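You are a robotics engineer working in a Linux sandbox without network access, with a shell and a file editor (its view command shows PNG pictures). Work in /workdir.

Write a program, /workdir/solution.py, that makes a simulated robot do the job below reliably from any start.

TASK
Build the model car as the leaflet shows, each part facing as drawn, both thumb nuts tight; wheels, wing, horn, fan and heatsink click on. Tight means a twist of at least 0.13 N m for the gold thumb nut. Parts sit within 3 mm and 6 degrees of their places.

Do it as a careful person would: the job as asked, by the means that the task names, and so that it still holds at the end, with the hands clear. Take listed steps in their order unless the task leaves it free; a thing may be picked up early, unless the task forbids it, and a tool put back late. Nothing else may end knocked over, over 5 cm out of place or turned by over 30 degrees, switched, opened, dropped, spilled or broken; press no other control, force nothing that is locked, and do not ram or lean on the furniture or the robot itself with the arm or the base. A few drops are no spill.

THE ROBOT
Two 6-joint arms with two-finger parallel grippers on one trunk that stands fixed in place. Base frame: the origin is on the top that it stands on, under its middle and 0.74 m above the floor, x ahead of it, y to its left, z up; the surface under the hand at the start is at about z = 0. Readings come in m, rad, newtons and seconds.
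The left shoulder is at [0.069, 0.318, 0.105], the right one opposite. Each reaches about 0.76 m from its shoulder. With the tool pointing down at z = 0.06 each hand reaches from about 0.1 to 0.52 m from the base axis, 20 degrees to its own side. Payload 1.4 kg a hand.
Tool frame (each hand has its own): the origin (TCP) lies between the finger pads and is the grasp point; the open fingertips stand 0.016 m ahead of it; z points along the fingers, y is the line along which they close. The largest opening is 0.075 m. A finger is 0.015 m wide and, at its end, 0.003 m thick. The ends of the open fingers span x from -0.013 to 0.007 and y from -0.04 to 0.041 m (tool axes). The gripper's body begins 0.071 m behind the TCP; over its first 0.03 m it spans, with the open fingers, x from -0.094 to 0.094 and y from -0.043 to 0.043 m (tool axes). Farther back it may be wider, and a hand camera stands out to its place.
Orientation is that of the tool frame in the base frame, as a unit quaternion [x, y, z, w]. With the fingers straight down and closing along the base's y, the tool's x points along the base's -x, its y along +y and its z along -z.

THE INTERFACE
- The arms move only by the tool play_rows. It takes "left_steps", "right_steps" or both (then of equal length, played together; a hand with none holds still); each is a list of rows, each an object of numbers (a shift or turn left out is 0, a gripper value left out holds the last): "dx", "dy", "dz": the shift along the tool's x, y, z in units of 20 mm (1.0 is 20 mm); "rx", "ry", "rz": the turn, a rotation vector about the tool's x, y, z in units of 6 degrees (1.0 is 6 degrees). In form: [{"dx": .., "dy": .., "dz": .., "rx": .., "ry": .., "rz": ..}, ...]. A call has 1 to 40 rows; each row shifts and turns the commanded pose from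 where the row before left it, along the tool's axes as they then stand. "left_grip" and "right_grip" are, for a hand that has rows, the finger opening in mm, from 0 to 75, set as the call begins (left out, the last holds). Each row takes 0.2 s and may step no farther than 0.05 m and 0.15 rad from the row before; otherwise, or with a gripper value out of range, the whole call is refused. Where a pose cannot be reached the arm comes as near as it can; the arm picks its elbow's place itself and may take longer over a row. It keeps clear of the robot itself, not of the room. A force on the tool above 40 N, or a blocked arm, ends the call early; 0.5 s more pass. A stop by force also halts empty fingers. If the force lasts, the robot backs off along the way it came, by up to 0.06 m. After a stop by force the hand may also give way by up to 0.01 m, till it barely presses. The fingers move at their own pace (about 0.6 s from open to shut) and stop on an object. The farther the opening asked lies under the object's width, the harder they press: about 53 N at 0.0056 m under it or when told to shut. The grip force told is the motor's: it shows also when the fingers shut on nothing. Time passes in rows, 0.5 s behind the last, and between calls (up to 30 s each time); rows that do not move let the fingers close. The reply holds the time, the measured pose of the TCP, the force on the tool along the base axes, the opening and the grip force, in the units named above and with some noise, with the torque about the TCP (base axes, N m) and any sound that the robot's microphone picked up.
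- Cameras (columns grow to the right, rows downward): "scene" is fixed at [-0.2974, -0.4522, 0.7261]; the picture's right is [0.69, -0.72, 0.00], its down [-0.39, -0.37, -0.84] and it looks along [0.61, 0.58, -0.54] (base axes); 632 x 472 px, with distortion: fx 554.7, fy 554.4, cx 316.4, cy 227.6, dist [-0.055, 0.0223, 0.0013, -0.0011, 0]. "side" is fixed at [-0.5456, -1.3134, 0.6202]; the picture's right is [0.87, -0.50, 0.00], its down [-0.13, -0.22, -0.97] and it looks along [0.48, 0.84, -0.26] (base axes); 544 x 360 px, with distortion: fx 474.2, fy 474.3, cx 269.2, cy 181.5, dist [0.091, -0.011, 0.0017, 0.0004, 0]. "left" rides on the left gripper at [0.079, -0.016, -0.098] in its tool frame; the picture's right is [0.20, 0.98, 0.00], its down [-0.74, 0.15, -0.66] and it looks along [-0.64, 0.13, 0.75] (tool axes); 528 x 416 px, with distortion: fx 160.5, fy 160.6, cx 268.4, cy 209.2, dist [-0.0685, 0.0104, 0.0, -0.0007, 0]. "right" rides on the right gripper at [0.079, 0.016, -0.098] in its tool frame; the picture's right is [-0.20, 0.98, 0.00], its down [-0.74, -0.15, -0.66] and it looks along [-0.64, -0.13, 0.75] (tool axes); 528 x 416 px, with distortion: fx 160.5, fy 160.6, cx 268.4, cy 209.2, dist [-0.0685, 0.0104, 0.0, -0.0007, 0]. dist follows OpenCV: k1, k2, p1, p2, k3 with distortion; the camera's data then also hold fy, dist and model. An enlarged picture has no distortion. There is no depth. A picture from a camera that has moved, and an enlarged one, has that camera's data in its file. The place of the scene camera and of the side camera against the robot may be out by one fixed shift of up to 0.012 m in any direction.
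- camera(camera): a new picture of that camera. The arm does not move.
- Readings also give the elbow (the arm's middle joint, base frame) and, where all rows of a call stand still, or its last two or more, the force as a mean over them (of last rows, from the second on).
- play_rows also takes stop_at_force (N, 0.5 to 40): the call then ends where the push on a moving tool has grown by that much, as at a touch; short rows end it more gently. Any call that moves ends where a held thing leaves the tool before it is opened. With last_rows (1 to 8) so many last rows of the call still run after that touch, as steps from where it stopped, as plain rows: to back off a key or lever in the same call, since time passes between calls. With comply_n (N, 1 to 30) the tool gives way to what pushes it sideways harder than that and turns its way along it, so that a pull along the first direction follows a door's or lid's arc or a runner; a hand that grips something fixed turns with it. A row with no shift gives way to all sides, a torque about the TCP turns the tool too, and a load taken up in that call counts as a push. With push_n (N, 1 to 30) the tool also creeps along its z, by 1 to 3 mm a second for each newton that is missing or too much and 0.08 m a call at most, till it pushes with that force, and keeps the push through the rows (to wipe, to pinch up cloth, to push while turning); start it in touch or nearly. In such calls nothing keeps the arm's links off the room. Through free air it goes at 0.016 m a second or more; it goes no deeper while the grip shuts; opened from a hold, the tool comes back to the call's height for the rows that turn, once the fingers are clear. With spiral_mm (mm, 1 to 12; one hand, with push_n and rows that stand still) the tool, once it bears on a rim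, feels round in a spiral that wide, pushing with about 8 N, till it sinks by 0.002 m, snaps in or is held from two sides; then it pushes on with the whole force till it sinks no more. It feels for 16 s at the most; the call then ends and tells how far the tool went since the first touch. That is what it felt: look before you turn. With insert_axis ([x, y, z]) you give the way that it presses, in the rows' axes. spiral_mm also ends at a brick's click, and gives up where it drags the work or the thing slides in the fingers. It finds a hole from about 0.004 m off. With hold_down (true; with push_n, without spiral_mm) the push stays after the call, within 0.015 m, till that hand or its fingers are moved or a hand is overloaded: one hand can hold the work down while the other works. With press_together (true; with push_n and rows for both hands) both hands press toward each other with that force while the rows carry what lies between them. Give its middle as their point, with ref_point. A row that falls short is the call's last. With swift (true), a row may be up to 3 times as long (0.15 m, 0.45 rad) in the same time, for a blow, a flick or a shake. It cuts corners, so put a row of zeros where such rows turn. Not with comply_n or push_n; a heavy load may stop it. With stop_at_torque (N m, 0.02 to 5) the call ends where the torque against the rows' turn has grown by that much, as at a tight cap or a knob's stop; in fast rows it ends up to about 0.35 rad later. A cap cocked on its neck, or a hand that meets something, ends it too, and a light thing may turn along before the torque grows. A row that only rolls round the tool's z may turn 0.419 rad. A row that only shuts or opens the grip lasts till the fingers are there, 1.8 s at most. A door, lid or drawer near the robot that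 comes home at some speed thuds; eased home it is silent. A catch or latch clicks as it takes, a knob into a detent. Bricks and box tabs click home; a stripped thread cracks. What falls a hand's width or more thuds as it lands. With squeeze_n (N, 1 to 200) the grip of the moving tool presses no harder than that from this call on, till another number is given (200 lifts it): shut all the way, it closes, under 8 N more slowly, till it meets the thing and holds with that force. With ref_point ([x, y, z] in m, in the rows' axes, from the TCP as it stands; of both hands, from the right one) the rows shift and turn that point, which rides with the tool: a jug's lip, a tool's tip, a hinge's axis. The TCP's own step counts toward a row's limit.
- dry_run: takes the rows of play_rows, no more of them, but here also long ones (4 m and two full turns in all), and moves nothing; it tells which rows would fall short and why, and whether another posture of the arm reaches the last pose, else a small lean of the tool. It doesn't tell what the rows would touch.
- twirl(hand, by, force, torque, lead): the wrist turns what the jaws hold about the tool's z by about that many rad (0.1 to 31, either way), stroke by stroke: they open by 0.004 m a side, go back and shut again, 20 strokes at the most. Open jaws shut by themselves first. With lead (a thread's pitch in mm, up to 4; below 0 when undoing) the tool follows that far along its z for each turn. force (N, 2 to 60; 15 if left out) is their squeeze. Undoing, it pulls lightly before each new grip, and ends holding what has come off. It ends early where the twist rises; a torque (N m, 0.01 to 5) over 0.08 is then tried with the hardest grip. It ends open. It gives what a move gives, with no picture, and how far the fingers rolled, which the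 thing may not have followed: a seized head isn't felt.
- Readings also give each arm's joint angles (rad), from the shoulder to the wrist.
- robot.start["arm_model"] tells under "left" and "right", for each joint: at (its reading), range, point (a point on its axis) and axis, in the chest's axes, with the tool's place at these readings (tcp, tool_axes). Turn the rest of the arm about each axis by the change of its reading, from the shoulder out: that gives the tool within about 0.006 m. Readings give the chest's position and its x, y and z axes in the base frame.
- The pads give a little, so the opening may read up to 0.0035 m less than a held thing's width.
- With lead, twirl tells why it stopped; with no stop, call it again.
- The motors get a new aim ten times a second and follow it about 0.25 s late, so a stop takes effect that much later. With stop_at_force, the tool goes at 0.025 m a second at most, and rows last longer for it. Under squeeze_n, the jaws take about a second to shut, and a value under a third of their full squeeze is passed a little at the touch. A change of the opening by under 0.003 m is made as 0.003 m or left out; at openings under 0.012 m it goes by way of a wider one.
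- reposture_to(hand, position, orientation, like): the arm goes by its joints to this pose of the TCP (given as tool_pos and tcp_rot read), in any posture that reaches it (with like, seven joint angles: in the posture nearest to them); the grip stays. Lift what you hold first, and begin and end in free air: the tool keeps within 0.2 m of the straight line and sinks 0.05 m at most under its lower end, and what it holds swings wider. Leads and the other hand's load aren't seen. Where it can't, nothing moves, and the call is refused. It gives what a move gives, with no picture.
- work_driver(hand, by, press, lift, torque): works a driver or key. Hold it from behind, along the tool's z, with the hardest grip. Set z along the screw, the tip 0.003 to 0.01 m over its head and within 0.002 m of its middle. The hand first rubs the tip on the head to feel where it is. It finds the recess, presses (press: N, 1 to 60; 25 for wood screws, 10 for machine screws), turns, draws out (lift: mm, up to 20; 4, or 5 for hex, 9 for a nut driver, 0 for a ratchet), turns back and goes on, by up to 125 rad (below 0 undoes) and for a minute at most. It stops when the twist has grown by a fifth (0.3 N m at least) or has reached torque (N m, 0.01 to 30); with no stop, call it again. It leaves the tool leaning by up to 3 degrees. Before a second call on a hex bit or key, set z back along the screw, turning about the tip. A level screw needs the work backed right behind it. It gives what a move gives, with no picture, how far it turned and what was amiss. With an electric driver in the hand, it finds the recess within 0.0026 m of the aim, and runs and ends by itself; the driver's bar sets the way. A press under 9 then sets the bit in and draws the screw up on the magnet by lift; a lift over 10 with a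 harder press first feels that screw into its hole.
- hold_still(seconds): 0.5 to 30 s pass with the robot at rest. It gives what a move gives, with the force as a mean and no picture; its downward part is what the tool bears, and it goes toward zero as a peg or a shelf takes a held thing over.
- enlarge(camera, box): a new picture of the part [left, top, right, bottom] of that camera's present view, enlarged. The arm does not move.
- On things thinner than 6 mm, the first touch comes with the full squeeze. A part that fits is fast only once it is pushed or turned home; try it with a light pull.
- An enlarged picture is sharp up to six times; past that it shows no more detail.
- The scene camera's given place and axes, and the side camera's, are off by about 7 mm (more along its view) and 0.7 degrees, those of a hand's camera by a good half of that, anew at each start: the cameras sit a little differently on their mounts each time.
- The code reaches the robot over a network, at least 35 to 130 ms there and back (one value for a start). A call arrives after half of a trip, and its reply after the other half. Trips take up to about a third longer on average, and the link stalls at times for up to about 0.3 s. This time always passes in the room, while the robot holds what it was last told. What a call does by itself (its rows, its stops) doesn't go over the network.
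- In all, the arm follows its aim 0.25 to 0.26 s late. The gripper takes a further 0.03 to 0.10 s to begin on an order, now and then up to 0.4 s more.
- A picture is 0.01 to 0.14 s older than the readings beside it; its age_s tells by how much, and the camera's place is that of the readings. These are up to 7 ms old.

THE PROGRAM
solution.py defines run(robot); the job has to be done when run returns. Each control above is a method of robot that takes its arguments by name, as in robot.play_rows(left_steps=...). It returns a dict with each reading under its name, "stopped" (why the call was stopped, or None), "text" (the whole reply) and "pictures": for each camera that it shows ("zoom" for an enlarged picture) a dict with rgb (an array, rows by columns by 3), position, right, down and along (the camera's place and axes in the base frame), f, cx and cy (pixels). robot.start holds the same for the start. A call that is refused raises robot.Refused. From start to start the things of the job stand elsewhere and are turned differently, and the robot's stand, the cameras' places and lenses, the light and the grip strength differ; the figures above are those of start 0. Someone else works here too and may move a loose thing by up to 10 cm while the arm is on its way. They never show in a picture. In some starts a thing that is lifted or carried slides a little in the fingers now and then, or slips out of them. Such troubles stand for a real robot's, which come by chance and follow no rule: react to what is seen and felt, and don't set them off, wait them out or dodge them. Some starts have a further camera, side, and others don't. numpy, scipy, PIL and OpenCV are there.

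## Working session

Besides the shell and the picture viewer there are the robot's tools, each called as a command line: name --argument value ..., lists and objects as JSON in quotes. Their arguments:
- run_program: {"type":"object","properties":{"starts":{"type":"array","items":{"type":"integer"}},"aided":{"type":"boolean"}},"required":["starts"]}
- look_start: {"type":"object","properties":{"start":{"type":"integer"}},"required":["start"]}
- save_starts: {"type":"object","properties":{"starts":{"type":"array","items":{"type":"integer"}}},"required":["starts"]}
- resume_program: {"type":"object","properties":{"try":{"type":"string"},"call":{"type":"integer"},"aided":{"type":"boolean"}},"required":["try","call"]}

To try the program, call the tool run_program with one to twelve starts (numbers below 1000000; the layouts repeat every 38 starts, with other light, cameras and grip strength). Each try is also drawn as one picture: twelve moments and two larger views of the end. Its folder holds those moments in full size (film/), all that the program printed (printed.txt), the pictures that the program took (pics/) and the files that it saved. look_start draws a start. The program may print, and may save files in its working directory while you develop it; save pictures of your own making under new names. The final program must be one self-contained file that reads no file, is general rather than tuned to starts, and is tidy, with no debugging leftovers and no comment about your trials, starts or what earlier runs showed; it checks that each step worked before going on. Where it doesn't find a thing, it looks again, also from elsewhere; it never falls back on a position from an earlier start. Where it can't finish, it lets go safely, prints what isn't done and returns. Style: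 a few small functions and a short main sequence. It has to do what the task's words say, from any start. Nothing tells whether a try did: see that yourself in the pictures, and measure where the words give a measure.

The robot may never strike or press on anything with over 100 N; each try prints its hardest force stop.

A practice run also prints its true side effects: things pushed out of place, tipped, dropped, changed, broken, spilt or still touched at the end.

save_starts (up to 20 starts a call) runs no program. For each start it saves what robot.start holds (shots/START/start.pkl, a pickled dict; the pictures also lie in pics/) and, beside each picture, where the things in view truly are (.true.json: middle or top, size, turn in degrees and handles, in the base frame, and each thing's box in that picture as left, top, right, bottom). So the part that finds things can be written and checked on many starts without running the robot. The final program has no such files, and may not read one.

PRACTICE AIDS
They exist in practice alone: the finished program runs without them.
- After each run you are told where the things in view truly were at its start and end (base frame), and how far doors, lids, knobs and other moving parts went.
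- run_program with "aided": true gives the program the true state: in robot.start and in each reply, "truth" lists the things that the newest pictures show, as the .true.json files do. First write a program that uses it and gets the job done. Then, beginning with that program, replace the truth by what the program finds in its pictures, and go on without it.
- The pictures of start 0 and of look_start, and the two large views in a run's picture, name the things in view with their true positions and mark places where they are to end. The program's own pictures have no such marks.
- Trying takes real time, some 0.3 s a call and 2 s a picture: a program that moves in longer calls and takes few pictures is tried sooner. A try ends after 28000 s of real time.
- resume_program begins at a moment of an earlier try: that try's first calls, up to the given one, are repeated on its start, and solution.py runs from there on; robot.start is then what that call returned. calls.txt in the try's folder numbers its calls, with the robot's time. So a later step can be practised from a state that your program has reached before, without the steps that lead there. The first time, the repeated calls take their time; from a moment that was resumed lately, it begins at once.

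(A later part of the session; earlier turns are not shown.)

run_program --starts '[156,157,159,162,164,166,167,176,178,182,187,188]'

```text
start 156: the program ran to its end; ended at 880 s after 663 calls; force stops 0; side effects: none; picture: runs/047_start156/film.png
truly, at the start (base frame, m): car motor middle [0.117, -0.075, 0.022], turned 170.0 degrees; steering servo middle [0.383, 0.616, 0.017], turned -28.0 degrees; green speed controller middle [0.637, 0.48, 0.012], turned 90.0 degrees; hardcase battery middle [0.103, 0.076, 0.012], turned -163.0 degrees; battery strap middle [0.245, 0.23, 0.012], turned -90.0 degrees; front bumper middle [0.191, 0.655, 0.008], turned -138.0 degrees; body post middle [0.475, 0.59, 0.04], turned -90.0 degrees; body post middle [0.475, 0.54, 0.04], turned -90.0 degrees; aerial tube middle [0.474, 0.487, 0.061], turned -90.0 degrees; motor heatsink middle [0.345, 0.11, 0.009], turned -72.0 degrees; steering horn middle [0.34, 0.548, 0.006], turned -39.0 degrees; cooling fan middle [0.426, 0.7, 0.006], turned 119.0 degrees; gold thumb nut middle [0.498, 0.432, 0.007], turned 159.0 degrees; rear wing middle [0.321, -0.192, 0.011], turned -117.0 degrees; car wheel middle [0.44, -0.061, 0.034], turned -90.0 degrees; car wheel middle [0.52, -0.061, 0.034], turned -90.0 degrees
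truly, at the end (base frame, m): car motor middle [0.117, -0.075, 0.022], turned 170.0 degrees; steering servo middle [0.219, 0.533, 0.017], turned -66.0 degrees; hardcase battery middle [0.103, 0.076, 0.012], turned -163.0 degrees; battery strap middle [0.245, 0.232, 0.012], turned -90.0 degrees; front bumper middle [0.191, 0.655, 0.008], turned -138.0 degrees; body post middle [0.475, 0.54, 0.04], turned -90.0 degrees; aerial tube middle [0.478, 0.486, 0.061], turned -89.0 degrees; motor heatsink middle [0.247, 0.114, 0.009], turned -94.0 degrees; steering horn middle [0.162, 0.171, 0.006], turned -76.0 degrees; cooling fan middle [0.299, 0.433, 0.006], turned 50.0 degrees; gold thumb nut middle [0.18, 0.243, 0.007], turned -106.0 degrees; gold thumb nut middle [0.09, 0.47, 0.007], turned 173.0 degrees; rear wing middle [0.321, -0.192, 0.011], turned -117.0 degrees; car wheel middle [0.44, -0.061, 0.034], turned -90.0 degrees; car wheel middle [0.52, -0.061, 0.034], turned -90.0 degrees; car wheel middle [0.44, -0.129, 0.034], turned -90.0 degrees
/tmp/frozen/040136/car.py:895: RuntimeWarning: divide by zero encountered in divide
  zoom = np.clip((wide.size / np.ptp(corners, axis=0)).min(), 1.1, 5)

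start 157: the program ran to its end; ended at 622 s after 421 calls; force stops 0; side effects: none; picture: runs/047_start157/film.png
truly, at the start (base frame, m): car motor middle [0.214, 0.172, 0.022], turned -11.0 degrees; steering servo middle [0.082, 0.483, 0.017], turned 31.0 degrees; green speed controller middle [0.355, 0.554, 0.012], turned 29.0 degrees; hardcase battery middle [0.336, 0.15, 0.012], turned 109.0 degrees; battery strap middle [0.245, 0.33, 0.012], turned -90.0 degrees; front bumper middle [0.198, 0.712, 0.008], turned 127.0 degrees; body post middle [0.475, 0.69, 0.04], turned -90.0 degrees; body post middle [0.475, 0.64, 0.04], turned -90.0 degrees; aerial tube middle [0.474, 0.587, 0.061], turned -90.0 degrees; motor heatsink middle [0.217, 0.007, 0.009], turned 89.0 degrees; steering horn middle [0.335, 0.704, 0.006], turned 53.0 degrees; cooling fan middle [0.398, 0.714, 0.006], turned -67.0 degrees; gold thumb nut middle [0.251, 0.433, 0.007], turned 108.0 degrees; rear wing middle [0.365, -0.039, 0.011], turned -14.0 degrees; car wheel middle [0.44, 0.039, 0.034], turned -90.0 degrees; car wheel middle [0.52, 0.039, 0.034], turned -90.0 degrees
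truly, at the end (base frame, m): car motor middle [0.214, 0.172, 0.022], turned -11.0 degrees; steering servo middle [0.082, 0.483, 0.017], turned 31.0 degrees; yellow receiver middle [0.21, 0.531, 0.009], turned 80.0 degrees; green speed controller middle [0.296, 0.083, 0.012], turned -117.0 degrees; hardcase battery middle [0.133, 0.018, 0.012], turned 89.0 degrees; battery strap middle [0.242, 0.33, 0.012], turned -90.0 degrees; front bumper middle [0.198, 0.712, 0.008], turned 127.0 degrees; body post middle [0.475, 0.69, 0.04], turned -90.0 degrees; body post middle [0.475, 0.64, 0.04], turned -90.0 degrees; aerial tube middle [0.474, 0.587, 0.061], turned -90.0 degrees; motor heatsink middle [0.217, 0.007, 0.009], turned 89.0 degrees; steering horn middle [0.335, 0.704, 0.006], turned 53.0 degrees; cooling fan middle [0.398, 0.714, 0.006], turned -67.0 degrees; gold thumb nut middle [0.251, 0.433, 0.007], turned 108.0 degrees; gold thumb nut middle [0.304, 0.425, 0.007], turned -143.0 degrees; rear wing middle [0.365, -0.039, 0.011], turned -14.0 degrees
/tmp/frozen/040136/car.py:895: RuntimeWarning: divide by zero encountered in divide
  zoom = np.clip((wide.size / np.ptp(corners, axis=0)).min(), 1.1, 5)

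start 159: the program ran to its end; ended at 1044 s after 691 calls; force stops 8, the hardest at 48 N; side effects: none; picture: runs/047_start159/film.png
truly, at the start (base frame, m): car motor middle [0.147, 0.077, 0.022], turned -7.0 degrees; steering servo middle [0.126, 0.009, 0.017], turned 172.0 degrees; yellow receiver middle [0.363, 0.197, 0.009], turned 107.0 degrees; green speed controller middle [0.295, 0.266, 0.012], turned -146.0 degrees; hardcase battery middle [0.14, -0.144, 0.012], turned -130.0 degrees; battery strap middle [0.245, 0.03, 0.012], turned -90.0 degrees; front bumper middle [0.143, 0.417, 0.008], turned 45.0 degrees; body post middle [0.475, 0.39, 0.04], turned -90.0 degrees; body post middle [0.475, 0.34, 0.04], turned -90.0 degrees; aerial tube middle [0.474, 0.287, 0.061], turned -90.0 degrees; motor heatsink middle [0.414, -0.118, 0.009], turned -84.0 degrees; steering horn middle [0.313, -0.013, 0.006], turned -170.0 degrees; cooling fan middle [0.511, 0.46, 0.006], turned 129.0 degrees; gold thumb nut middle [0.54, 0.382, 0.007], turned 50.0 degrees; gold thumb nut middle [0.284, 0.452, 0.007], turned -164.0 degrees; rear wing middle [0.287, -0.202, 0.011], turned -109.0 degrees
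truly, at the end (base frame, m): car motor middle [0.147, 0.077, 0.022], turned -7.0 degrees; steering servo middle [0.126, 0.009, 0.017], turned 172.0 degrees; yellow receiver middle [0.367, 0.253, 0.009], turned 90.0 degrees; green speed controller middle [0.295, 0.266, 0.012], turned -146.0 degrees; hardcase battery middle [0.14, -0.144, 0.012], turned -130.0 degrees; battery strap middle [0.292, -0.19, 0.002], turned -135.0 degrees; front bumper middle [0.143, 0.417, 0.008], turned 45.0 degrees; body post middle [0.475, 0.39, 0.04], turned -90.0 degrees; body post middle [0.475, 0.34, 0.04], turned -90.0 degrees; aerial tube middle [0.474, 0.287, 0.061], turned -90.0 degrees; motor heatsink middle [0.47, -0.169, 0.009], turned -71.0 degrees; steering horn middle [0.284, -0.059, 0.006], turned -103.0 degrees; cooling fan middle [0.511, 0.46, 0.006], turned 129.0 degrees; gold thumb nut middle [0.54, 0.382, 0.007], turned 50.0 degrees; gold thumb nut middle [0.284, 0.452, 0.007], turned -164.0 degrees; rear wing middle [0.281, -0.332, 0.011], turned 148.0 degrees

start 162: the program ran to its end; ended at 734 s after 525 calls; force stops 0; side effects: none; picture: runs/047_start162/film.png
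truly, at the start (base frame, m): car motor middle [0.14, 0.04, 0.022], turned 103.0 degrees; steering servo middle [0.255, 0.61, 0.017], turned 108.0 degrees; yellow receiver middle [0.583, 0.83, 0.009], turned 66.0 degrees; green speed controller middle [0.436, 0.877, 0.012], turned 24.0 degrees; hardcase battery middle [0.287, 0.275, 0.012], turned -31.0 degrees; battery strap middle [0.245, 0.43, 0.012], turned -90.0 degrees; body post middle [0.475, 0.79, 0.04], turned -90.0 degrees; body post middle [0.475, 0.74, 0.04], turned -90.0 degrees; aerial tube middle [0.474, 0.687, 0.061], turned -90.0 degrees; motor heatsink middle [0.181, 0.239, 0.009], turned 168.0 degrees; cooling fan middle [0.372, 0.794, 0.006], turned 140.0 degrees; gold thumb nut middle [0.539, 0.729, 0.007], turned -25.0 degrees; gold thumb nut middle [0.189, 0.382, 0.007], turned -109.0 degrees; rear wing middle [0.267, 0.081, 0.011], turned 138.0 degrees; car wheel middle [0.44, 0.139, 0.034], turned -90.0 degrees; car wheel middle [0.52, 0.139, 0.034], turned -90.0 degrees
truly, at the end (base frame, m): car motor middle [0.14, 0.04, 0.022], turned 103.0 degrees; steering servo middle [0.255, 0.61, 0.017], turned 108.0 degrees; yellow receiver middle [0.049, 0.539, 0.009], turned -98.0 degrees; green speed controller middle [0.304, 0.847, 0.012], turned 29.0 degrees; hardcase battery middle [0.287, 0.275, 0.012], turned -31.0 degrees; battery strap middle [0.243, 0.43, 0.012], turned -90.0 degrees; front bumper middle [0.156, -0.048, 0.008], turned -75.0 degrees; body post middle [0.475, 0.79, 0.04], turned -90.0 degrees; body post middle [0.475, 0.74, 0.04], turned -90.0 degrees; aerial tube middle [0.474, 0.687, 0.061], turned -90.0 degrees; motor heatsink middle [0.181, 0.239, 0.009],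 turned 168.0 degrees; steering horn middle [0.151, 0.57, 0.006], turned -151.0 degrees; cooling fan middle [0.372, 0.794, 0.006], turned 140.0 degrees; gold thumb nut middle [0.214, 0.172, 0.007], turned 175.0 degrees; gold thumb nut middle [0.189, 0.382, 0.007], turned -109.0 degrees; rear wing middle [0.267, 0.081, 0.011], turned 138.0 degrees

start 164: the program ran to its end; ended at 1032 s after 773 calls; force stops 0; side effects: none; picture: runs/047_start164/film.png
truly, at the start (base frame, m): car motor middle [0.123, 0.162, 0.022], turned 94.0 degrees; steering servo middle [0.397, 0.378, 0.017], turned 139.0 degrees; yellow receiver middle [0.152, 0.598, 0.009], turned -150.0 degrees; green speed controller middle [0.138, 0.503, 0.012], turned 40.0 degrees; hardcase battery middle [0.342, 0.216, 0.012], turned 53.0 degrees; battery strap middle [0.145, 0.38, 0.012], turned -90.0 degrees; front bumper middle [0.257, 0.781, 0.008], turned -83.0 degrees; body post middle [0.375, 0.74, 0.04], turned -90.0 degrees; body post middle [0.375, 0.69, 0.04], turned -90.0 degrees; aerial tube middle [0.374, 0.637, 0.061], turned -90.0 degrees; motor heatsink middle [0.077, 0.076, 0.009], turned 13.0 degrees; steering horn middle [0.089, 0.762, 0.006], turned 162.0 degrees; gold thumb nut middle [-0.028, 0.418, 0.007], turned -96.0 degrees; gold thumb nut middle [0.309, 0.6, 0.007], turned 80.0 degrees; rear wing middle [0.217, 0.17, 0.011], turned 163.0 degrees; car wheel middle [0.34, 0.089, 0.034], turned -90.0 degrees
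truly, at the end (base frame, m): car motor middle [0.123, 0.162, 0.022], turned 94.0 degrees; steering servo middle [0.397, 0.378, 0.017], turned 139.0 degrees; yellow receiver middle [0.152, 0.598, 0.009], turned -150.0 degrees; green speed controller middle [0.138, 0.503, 0.012], turned 40.0 degrees; hardcase battery middle [0.154, 0.021, 0.012], turned 18.0 degrees; battery strap middle [0.143, 0.379, 0.012], turned -91.0 degrees; front bumper middle [0.257, 0.781, 0.008], turned -83.0 degrees; body post middle [0.375, 0.74, 0.04], turned -90.0 degrees; body post middle [0.375, 0.69, 0.04], turned -90.0 degrees; aerial tube middle [0.374, 0.637, 0.061], turned -90.0 degrees; motor heatsink middle [0.077, 0.076, 0.009], turned 13.0 degrees; steering horn middle [0.089, 0.762, 0.006], turned 162.0 degrees; cooling fan middle [0.321, 0.513, 0.006], turned 130.0 degrees; gold thumb nut middle [-0.028, 0.418, 0.007], turned -96.0 degrees; gold thumb nut middle [0.309, 0.6, 0.007], turned 80.0 degrees; rear wing middle [0.217, 0.17, 0.011], turned 163.0 degrees

start 166: the program ran to its end; ended at 773 s after 445 calls; force stops 0; side effects: none; picture: runs/047_start166/film.png
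truly, at the start (base frame, m): car motor middle [0.12, -0.149, 0.022], turned 150.0 degrees; steering servo middle [0.248, 0.115, 0.017], turned -107.0 degrees; yellow receiver middle [0.153, 0.141, 0.009], turned 30.0 degrees; green speed controller middle [0.608, 0.238, 0.012], turned -150.0 degrees; hardcase battery middle [0.278, -0.217, 0.012], turned -75.0 degrees; battery strap middle [0.245, -0.07, 0.012], turned -90.0 degrees; front bumper middle [0.35, 0.227, 0.008], turned 180.0 degrees; body post middle [0.475, 0.29, 0.04], turned -90.0 degrees; body post middle [0.475, 0.24, 0.04], turned -90.0 degrees; aerial tube middle [0.474, 0.187, 0.061], turned -90.0 degrees; motor heatsink middle [0.699, -0.392, 0.009], turned -178.0 degrees; cooling fan middle [0.284, 0.342, 0.006], turned -103.0 degrees; gold thumb nut middle [0.389, 0.129, 0.007], turned -45.0 degrees; gold thumb nut middle [0.508, -0.018, 0.007], turned 70.0 degrees; rear wing middle [0.163, -0.459, 0.011], turned 158.0 degrees; car wheel middle [0.44, -0.361, 0.034], turned -90.0 degrees
truly, at the end (base frame, m): car motor middle [0.12, -0.149, 0.022], turned 150.0 degrees; steering servo middle [0.248, 0.115, 0.017], turned -107.0 degrees; yellow receiver middle [0.153, 0.141, 0.009], turned 30.0 degrees; green speed controller middle [0.608, 0.238, 0.012], turned -150.0 degrees; hardcase battery middle [0.278, -0.217, 0.012], turned -75.0 degrees; battery strap middle [0.242, -0.074, 0.012], turned -90.0 degrees; front bumper middle [0.35, 0.227, 0.008], turned 180.0 degrees; body post middle [0.475, 0.29, 0.04], turned -90.0 degrees; body post middle [0.475, 0.24, 0.04], turned -90.0 degrees; aerial tube middle [0.474, 0.187, 0.061], turned -90.0 degrees; motor heatsink middle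 [0.699, -0.392, 0.009], turned -178.0 degrees; steering horn middle [0.306, -0.162, 0.006], turned -126.0 degrees; cooling fan middle [0.284, 0.342, 0.006], turned -103.0 degrees; gold thumb nut middle [0.389, 0.129, 0.007], turned -45.0 degrees; gold thumb nut middle [0.508, -0.018, 0.007], turned 70.0 degrees; rear wing middle [0.163, -0.459, 0.011], turned 158.0 degrees

start 167: the program ran to its end; ended at 340 s after 279 calls; force stops 0; side effects: none; picture: runs/047_start167/film.png
truly, at the start (base frame, m): car motor middle [0.61, -0.233, 0.022], turned -15.0 degrees; steering servo middle [0.278, -0.21, 0.017], turned -55.0 degrees; yellow receiver middle [0.38, 0.284, 0.009], turned 137.0 degrees; green speed controller middle [0.3, 0.481, 0.012], turned 167.0 degrees; hardcase battery middle [0.156, -0.001, 0.012], turned 176.0 degrees; battery strap middle [0.245, 0.03, 0.012], turned -90.0 degrees; front bumper middle [0.561, 0.398, 0.008], turned 29.0 degrees; body post middle [0.475, 0.39, 0.04], turned -90.0 degrees; body post middle [0.475, 0.34, 0.04], turned -90.0 degrees; aerial tube middle [0.474, 0.287, 0.061], turned -90.0 degrees; motor heatsink middle [0.281, -0.104, 0.009], turned -128.0 degrees; steering horn middle [0.269, 0.314, 0.006], turned -140.0 degrees; cooling fan middle [0.345, 0.363, 0.006], turned -119.0 degrees; gold thumb nut middle [0.19, 0.252, 0.007], turned -67.0 degrees; gold thumb nut middle [0.373, 0.22, 0.007], turned 8.0 degrees; rear wing middle [0.349, -0.344, 0.011], turned -174.0 degrees
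truly, at the end (base frame, m): car motor middle [0.634, -0.328, 0.017], turned 88.0 degrees; steering servo middle [0.278, -0.21, 0.017], turned -55.0 degrees; yellow receiver middle [0.38, 0.284, 0.009], turned 137.0 degrees; green speed controller middle [0.3, 0.481, 0.012], turned 167.0 degrees; hardcase battery middle [0.156, -0.001, 0.012], turned 176.0 degrees; battery strap middle [0.244, 0.031, 0.012], turned -90.0 degrees; front bumper middle [0.561, 0.398, 0.008], turned 29.0 degrees; body post middle [0.475, 0.39, 0.04], turned -90.0 degrees; body post middle [0.475, 0.34, 0.04], turned -90.0 degrees; aerial tube middle [0.474, 0.287, 0.061], turned -90.0 degrees; motor heatsink middle [0.281, -0.104, 0.009], turned -128.0 degrees; steering horn middle [0.269, 0.314, 0.006], turned -140.0 degrees; cooling fan middle [0.345, 0.363, 0.006], turned -119.0 degrees; gold thumb nut middle [0.19, 0.252, 0.007], turned -67.0 degrees; gold thumb nut middle [0.373, 0.22, 0.007], turned 8.0 degrees; rear wing middle [0.349, -0.344, 0.011], turned -174.0 degrees

start 176: the program ran to its end; ended at 403 s after 286 calls; force stops 0; side effects: none; picture: runs/047_start176/film.png
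truly, at the start (base frame, m): car motor middle [0.215, -0.412, 0.022], turned -151.0 degrees; steering servo middle [0.157, 0.13, 0.017], turned -176.0 degrees; yellow receiver middle [0.249, 0.393, 0.009], turned -179.0 degrees; green speed controller middle [0.563, 0.32, 0.012], turned -160.0 degrees; hardcase battery middle [0.12, -0.022, 0.012], turned -58.0 degrees; battery strap middle [0.242, 0.029, 0.012], turned -92.0 degrees; front bumper middle [0.326, 0.281, 0.008], turned -57.0 degrees; body post middle [0.475, 0.39, 0.04], turned -90.0 degrees; body post middle [0.475, 0.34, 0.04], turned -90.0 degrees; aerial tube middle [0.474, 0.287, 0.061], turned -90.0 degrees; motor heatsink middle [0.598, -0.215, 0.009], turned 74.0 degrees; steering horn middle [0.462, 0.134, 0.006], turned -148.0 degrees; cooling fan middle [0.324, 0.416, 0.006], turned 118.0 degrees; gold thumb nut middle [0.248, 0.468, 0.007], turned -24.0 degrees; gold thumb nut middle [0.165, 0.272, 0.007], turned -104.0 degrees; rear wing middle [0.309, -0.246, 0.011], turned -77.0 degrees
truly, at the end (base frame, m): car motor middle [0.215, -0.412, 0.022], turned -151.0 degrees; steering servo middle [0.157, 0.13, 0.017], turned -176.0 degrees; yellow receiver middle [0.249, 0.393, 0.009], turned -179.0 degrees; green speed controller middle [0.563, 0.32, 0.012], turned -160.0 degrees; hardcase battery middle [0.12, -0.022, 0.012], turned -58.0 degrees; battery strap middle [0.246, 0.032, 0.012], turned -91.0 degrees; front bumper middle [0.234, 0.254, 0.008], turned -18.0 degrees; body post middle [0.475, 0.39, 0.04], turned -90.0 degrees; body post middle [0.475, 0.34, 0.04], turned -90.0 degrees; aerial tube middle [0.474, 0.287, 0.061], turned -90.0 degrees; motor heatsink middle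 [0.253, -0.129, 0.009], turned 175.0 degrees; steering horn middle [0.456, 0.132, 0.006], turned -152.0 degrees; cooling fan middle [0.324, 0.416, 0.006], turned 118.0 degrees; gold thumb nut middle [0.248, 0.468, 0.007], turned -24.0 degrees; gold thumb nut middle [0.165, 0.272, 0.007], turned -104.0 degrees; rear wing middle [0.309, -0.246, 0.011], turned -77.0 degrees

start 178: the program ran to its end; ended at 730 s after 392 calls; force stops 0; side effects: none; picture: runs/047_start178/film.png
truly, at the start (base frame, m): car motor middle [0.156, -0.056, 0.022], turned -163.0 degrees; steering servo middle [0.037, 0.586, 0.017], turned -77.0 degrees; green speed controller middle [0.384, 0.771, 0.012], turned -94.0 degrees; hardcase battery middle [0.169, 0.159, 0.012], turned -89.0 degrees; battery strap middle [0.145, 0.33, 0.012], turned -90.0 degrees; front bumper middle [0.205, 0.529, 0.008], turned -132.0 degrees; body post middle [0.375, 0.69, 0.04], turned -90.0 degrees; body post middle [0.375, 0.64, 0.04], turned -90.0 degrees; aerial tube middle [0.374, 0.587, 0.061], turned -90.0 degrees; motor heatsink middle [0.238, -0.115, 0.009], turned -71.0 degrees; cooling fan middle [0.304, 0.565, 0.006], turned -142.0 degrees; gold thumb nut middle [-0.011, 0.455, 0.007], turned 24.0 degrees; gold thumb nut middle [0.383, 0.406, 0.007], turned -110.0 degrees; rear wing middle [0.256, 0.047, 0.011], turned -17.0 degrees; car wheel middle [0.34, 0.039, 0.034], turned -90.0 degrees; car wheel middle [0.42, 0.039, 0.034], turned -90.0 degrees
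truly, at the end (base frame, m): car motor middle [0.156, -0.056, 0.022], turned -163.0 degrees; steering servo middle [0.037, 0.586, 0.017], turned -77.0 degrees; yellow receiver middle [0.11, 0.458, 0.009], turned 92.0 degrees; green speed controller middle [0.211, 0.649, 0.012], turned -180.0 degrees; hardcase battery middle [0.363, -0.119, 0.012], turned -177.0 degrees; battery strap middle [0.145, 0.328, 0.012], turned -91.0 degrees; front bumper middle [0.205, 0.529, 0.008], turned -132.0 degrees; body post middle [0.375, 0.69, 0.04], turned -90.0 degrees; body post middle [0.375, 0.64, 0.04], turned -90.0 degrees; aerial tube middle [0.374, 0.587, 0.061], turned -90.0 degrees; motor heatsink middle [0.238, -0.115, 0.009], turned -71.0 degrees; steering horn middle [0.332, 0.203, 0.006], turned -138.0 degrees; cooling fan middle [0.304, 0.565, 0.006], turned -142.0 degrees; gold thumb nut middle [-0.011, 0.455, 0.007], turned 24.0 degrees; gold thumb nut middle [0.383, 0.406, 0.007], turned -110.0 degrees; rear wing middle [0.256, 0.047, 0.011], turned -17.0 degrees

start 182: the program ran to its end; ended at 621 s after 379 calls; force stops 0; side effects: none; picture: runs/047_start182/film.png
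truly, at the start (base frame, m): car motor middle [0.235, -0.205, 0.022], turned 104.0 degrees; yellow receiver middle [0.35, 0.178, 0.009], turned 70.0 degrees; green speed controller middle [0.27, 0.105, 0.012], turned -82.0 degrees; hardcase battery middle [0.099, -0.104, 0.012], turned 137.0 degrees; battery strap middle [0.245, -0.07, 0.012], turned -90.0 degrees; front bumper middle [0.45, 0.358, 0.008], turned 92.0 degrees; body post middle [0.475, 0.29, 0.04], turned -90.0 degrees; body post middle [0.475, 0.24, 0.04], turned -90.0 degrees; aerial tube middle [0.474, 0.187, 0.061], turned -90.0 degrees; motor heatsink middle [0.452, -0.223, 0.009], turned 158.0 degrees; steering horn middle [0.191, -0.12, 0.006], turned 163.0 degrees; cooling fan middle [0.144, -0.023, 0.006], turned 85.0 degrees; gold thumb nut middle [0.269, 0.328, 0.007], turned -21.0 degrees; gold thumb nut middle [0.338, -0.195, 0.007], turned -26.0 degrees; rear wing middle [0.287, -0.373, 0.011], turned 62.0 degrees; car wheel middle [0.44, -0.361, 0.034], turned -90.0 degrees
truly, at the end (base frame, m): car motor middle [0.235, -0.205, 0.022], turned 104.0 degrees; steering servo middle [0.566, 0.211, 0.017], turned -132.0 degrees; yellow receiver middle [0.35, 0.178, 0.009], turned 70.0 degrees; green speed controller middle [0.27, 0.105, 0.012], turned -82.0 degrees; hardcase battery middle [0.099, -0.104, 0.012], turned 137.0 degrees; battery strap middle [0.244, -0.072, 0.012], turned -90.0 degrees; front bumper middle [0.45, 0.358, 0.008], turned 92.0 degrees; body post middle [0.475, 0.29, 0.04], turned -90.0 degrees; body post middle [0.475, 0.24, 0.04], turned -90.0 degrees; aerial tube middle [0.474, 0.187, 0.061], turned -90.0 degrees; motor heatsink middle [0.193, -0.457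, 0.009], turned 166.0 degrees; steering horn middle [0.191, -0.12, 0.006], turned 163.0 degrees; cooling fan middle [0.144, -0.023, 0.006], turned 85.0 degrees; gold thumb nut middle [0.269, 0.328, 0.007], turned -21.0 degrees; gold thumb nut middle [0.301, -0.195, 0.007], turned -8.0 degrees; rear wing middle [0.287, -0.373, 0.011], turned 62.0 degrees

start 187: the program ran to its end; ended at 1016 s after 640 calls; force stops 1, the hardest at 40 N; side effects: none; picture: runs/047_start187/film.png
truly, at the start (base frame, m): car motor middle [0.302, -0.286, 0.022], turned -119.0 degrees; steering servo middle [0.33, 0.38, 0.017], turned 117.0 degrees; yellow receiver middle [0.321, 0.554, 0.009], turned -55.0 degrees; green speed controller middle [0.492, 0.583, 0.012], turned 61.0 degrees; hardcase battery middle [0.192, 0.237, 0.012], turned -180.0 degrees; battery strap middle [0.245, 0.13, 0.012], turned -90.0 degrees; front bumper middle [0.11, 0.492, 0.008], turned -177.0 degrees; body post middle [0.475, 0.49, 0.04], turned -90.0 degrees; body post middle [0.475, 0.44, 0.04], turned -90.0 degrees; aerial tube middle [0.474, 0.387, 0.061], turned -90.0 degrees; motor heatsink middle [0.288, -0.133, 0.009], turned 95.0 degrees; cooling fan middle [0.543, 0.428, 0.006], turned 50.0 degrees; gold thumb nut middle [0.301, 0.278, 0.007], turned -154.0 degrees; gold thumb nut middle [0.353, 0.246, 0.007], turned 142.0 degrees; rear wing middle [0.175, 0.098, 0.011], turned -8.0 degrees; car wheel middle [0.44, -0.161, 0.034], turned -90.0 degrees
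truly, at the end (base frame, m): car motor middle [0.302, -0.286, 0.022], turned -119.0 degrees; steering servo middle [0.33, 0.38, 0.017], turned 117.0 degrees; yellow receiver middle [0.321, 0.554, 0.009], turned -55.0 degrees; green speed controller middle [0.492, 0.583, 0.012], turned 61.0 degrees; hardcase battery middle [0.192, 0.237, 0.012], turned -180.0 degrees; battery strap middle [0.247, 0.129, 0.012], turned -89.0 degrees; front bumper middle [0.11, 0.492, 0.008], turned -177.0 degrees; body post middle [0.475, 0.44, 0.04], turned -90.0 degrees; aerial tube middle [0.474, 0.387, 0.061], turned -90.0 degrees; motor heatsink middle [0.288, -0.133, 0.009], turned 95.0 degrees; cooling fan middle [0.543, 0.428, 0.006], turned 50.0 degrees; gold thumb nut middle [0.301, 0.208, 0.007], turned -154.0 degrees; rear wing middle [0.175, 0.098, 0.011], turned -8.0 degrees; car wheel middle [0.44, -0.161, 0.034], turned -90.0 degrees; car wheel middle [0.52, -0.161, 0.034], turned -90.0 degrees; car wheel middle [0.44, -0.229, 0.034], turned -90.0 degrees

start 188: the program ran to its end; ended at 337 s after 237 calls; force stops 0; side effects: none; picture: runs/047_start188/film.png
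truly, at the start (base frame, m): car motor middle [0.323, -0.274, 0.022], turned 156.0 degrees; steering servo middle [0.464, 0.479, 0.017], turned 172.0 degrees; yellow receiver middle [0.32, 0.152, 0.009], turned -23.0 degrees; green speed controller middle [0.254, 0.197, 0.012], turned 80.0 degrees; hardcase battery middle [0.14, -0.051, 0.012], turned 90.0 degrees; battery strap middle [0.245, 0.03, 0.012], turned -90.0 degrees; front bumper middle [0.333, 0.324, 0.008], turned -175.0 degrees; body post middle [0.475, 0.39, 0.04], turned -90.0 degrees; body post middle [0.475, 0.34, 0.04], turned -90.0 degrees; aerial tube middle [0.474, 0.287, 0.061], turned -90.0 degrees; motor heatsink middle [0.358, -0.139, 0.009], turned 134.0 degrees; steering horn middle [0.232, 0.277, 0.006], turned -33.0 degrees; cooling fan middle [0.095, 0.183, 0.006], turned -58.0 degrees; gold thumb nut middle [0.493, 0.176, 0.007], turned 2.0 degrees; rear wing middle [0.603, -0.339, 0.011], turned -3.0 degrees; car wheel middle [0.44, -0.261, 0.034], turned -90.0 degrees
truly, at the end (base frame, m): car motor middle [0.323, -0.274, 0.022], turned 156.0 degrees; steering servo middle [0.221, -0.101, 0.017], turned 90.0 degrees; yellow receiver middle [0.219, -0.203, 0.009], turned -51.0 degrees; green speed controller middle [0.254, 0.197, 0.012], turned 80.0 degrees; hardcase battery middle [0.14, -0.051, 0.012], turned 90.0 degrees; battery strap middle [0.247, 0.031, 0.012], turned -90.0 degrees; front bumper middle [0.333, 0.324, 0.008], turned -175.0 degrees; body post middle [0.475, 0.39, 0.04], turned -90.0 degrees; body post middle [0.475, 0.34, 0.04], turned -90.0 degrees; aerial tube middle [0.474, 0.287, 0.061], turned -90.0 degrees; motor heatsink middle [0.307, -0.092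, 0.009], turned 128.0 degrees; steering horn middle [0.232, 0.277, 0.006], turned -33.0 degrees; cooling fan middle [0.095, 0.183, 0.006], turned -58.0 degrees; rear wing middle [0.603, -0.339, 0.011], turned -3.0 degrees; car wheel middle [0.44, -0.261, 0.034], turned -90.0 degrees; car wheel middle [0.52, -0.261, 0.034], turned -90.0 degrees
```

```bash
cd /workdir; ls runs | grep ^047; for r in runs/047_*; do echo "== $r"; grep -h "END\|TROUBLE\|CRASH" $r/log.txt | cut -c1-220 | head -14; done
```

```text
047_start156
047_start157
047_start159
047_start162
047_start164
047_start166
047_start167
047_start176
047_start178
047_start182
047_start187
047_start188
== runs/047_start156
[371 t463 c86] TROUBLE the hands can't get at the receiver 
[663 t880 c152] TROUBLE the hands can't get at the receiver 
[663 t880 c155] END ['receiver']
== runs/047_start157
[421 t621 c121] END []
== runs/047_start159
[353 t504 c89] TROUBLE the fingers missed the horn 
[686 t1038 c160] TROUBLE the right arm was stopped on its way 
[691 t1044 c161] CRASH Traceback (most recent call last):
== runs/047_start162
[198 t268 c60] TROUBLE the hands can't get at the receiver 
[421 t598 c111] TROUBLE the left arm can't reach that far 
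[525 t734 c127] END []
== runs/047_start164
[773 t1029 c168] TROUBLE the fan is nowhere to be seen 
[773 t1029 c173] END ['fan']
== runs/047_start166
[444 t771 c94] TROUBLE the horn doesn't lie as it seemed to 
[445 t773 c100] END []
== runs/047_start167
[137 t174 c42] TROUBLE the motor sits badly in the fingers 
[232 t296 c60] TROUBLE the motor has slipped out of the fingers 
[279 t339 c78] END []
== runs/047_start176
[211 t276 c80] TROUBLE the hands can't get at the horn 
[285 t392 c101] TROUBLE the hands can't get at the horn 
[286 t402 c103] END ['horn']
== runs/047_start178
[269 t458 c84] TROUBLE no grasp takes the wing to its seat 
[392 t728 c153] TROUBLE the wing doesn't lie as it seemed to 
[392 t728 c171] TROUBLE no grasp takes the wing to its seat 
[392 t728 c196] TROUBLE no grasp takes the wing to its seat 
[392 t728 c213] TROUBLE no grasp takes the wing to its seat 
[392 t728 c216] END ['fan', 'horn']
== runs/047_start182
[379 t620 c118] END []
== runs/047_start187
[430 t710 c83] TROUBLE the horn is nowhere to be seen 
[559 t906 c129] TROUBLE the fingers missed the thumb nut 
[595 t961 c136] TROUBLE the thumb nut is not where it was 
[640 t1015 c147] END ['horn']
== runs/047_start188
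[237 t336 c65] END []
```

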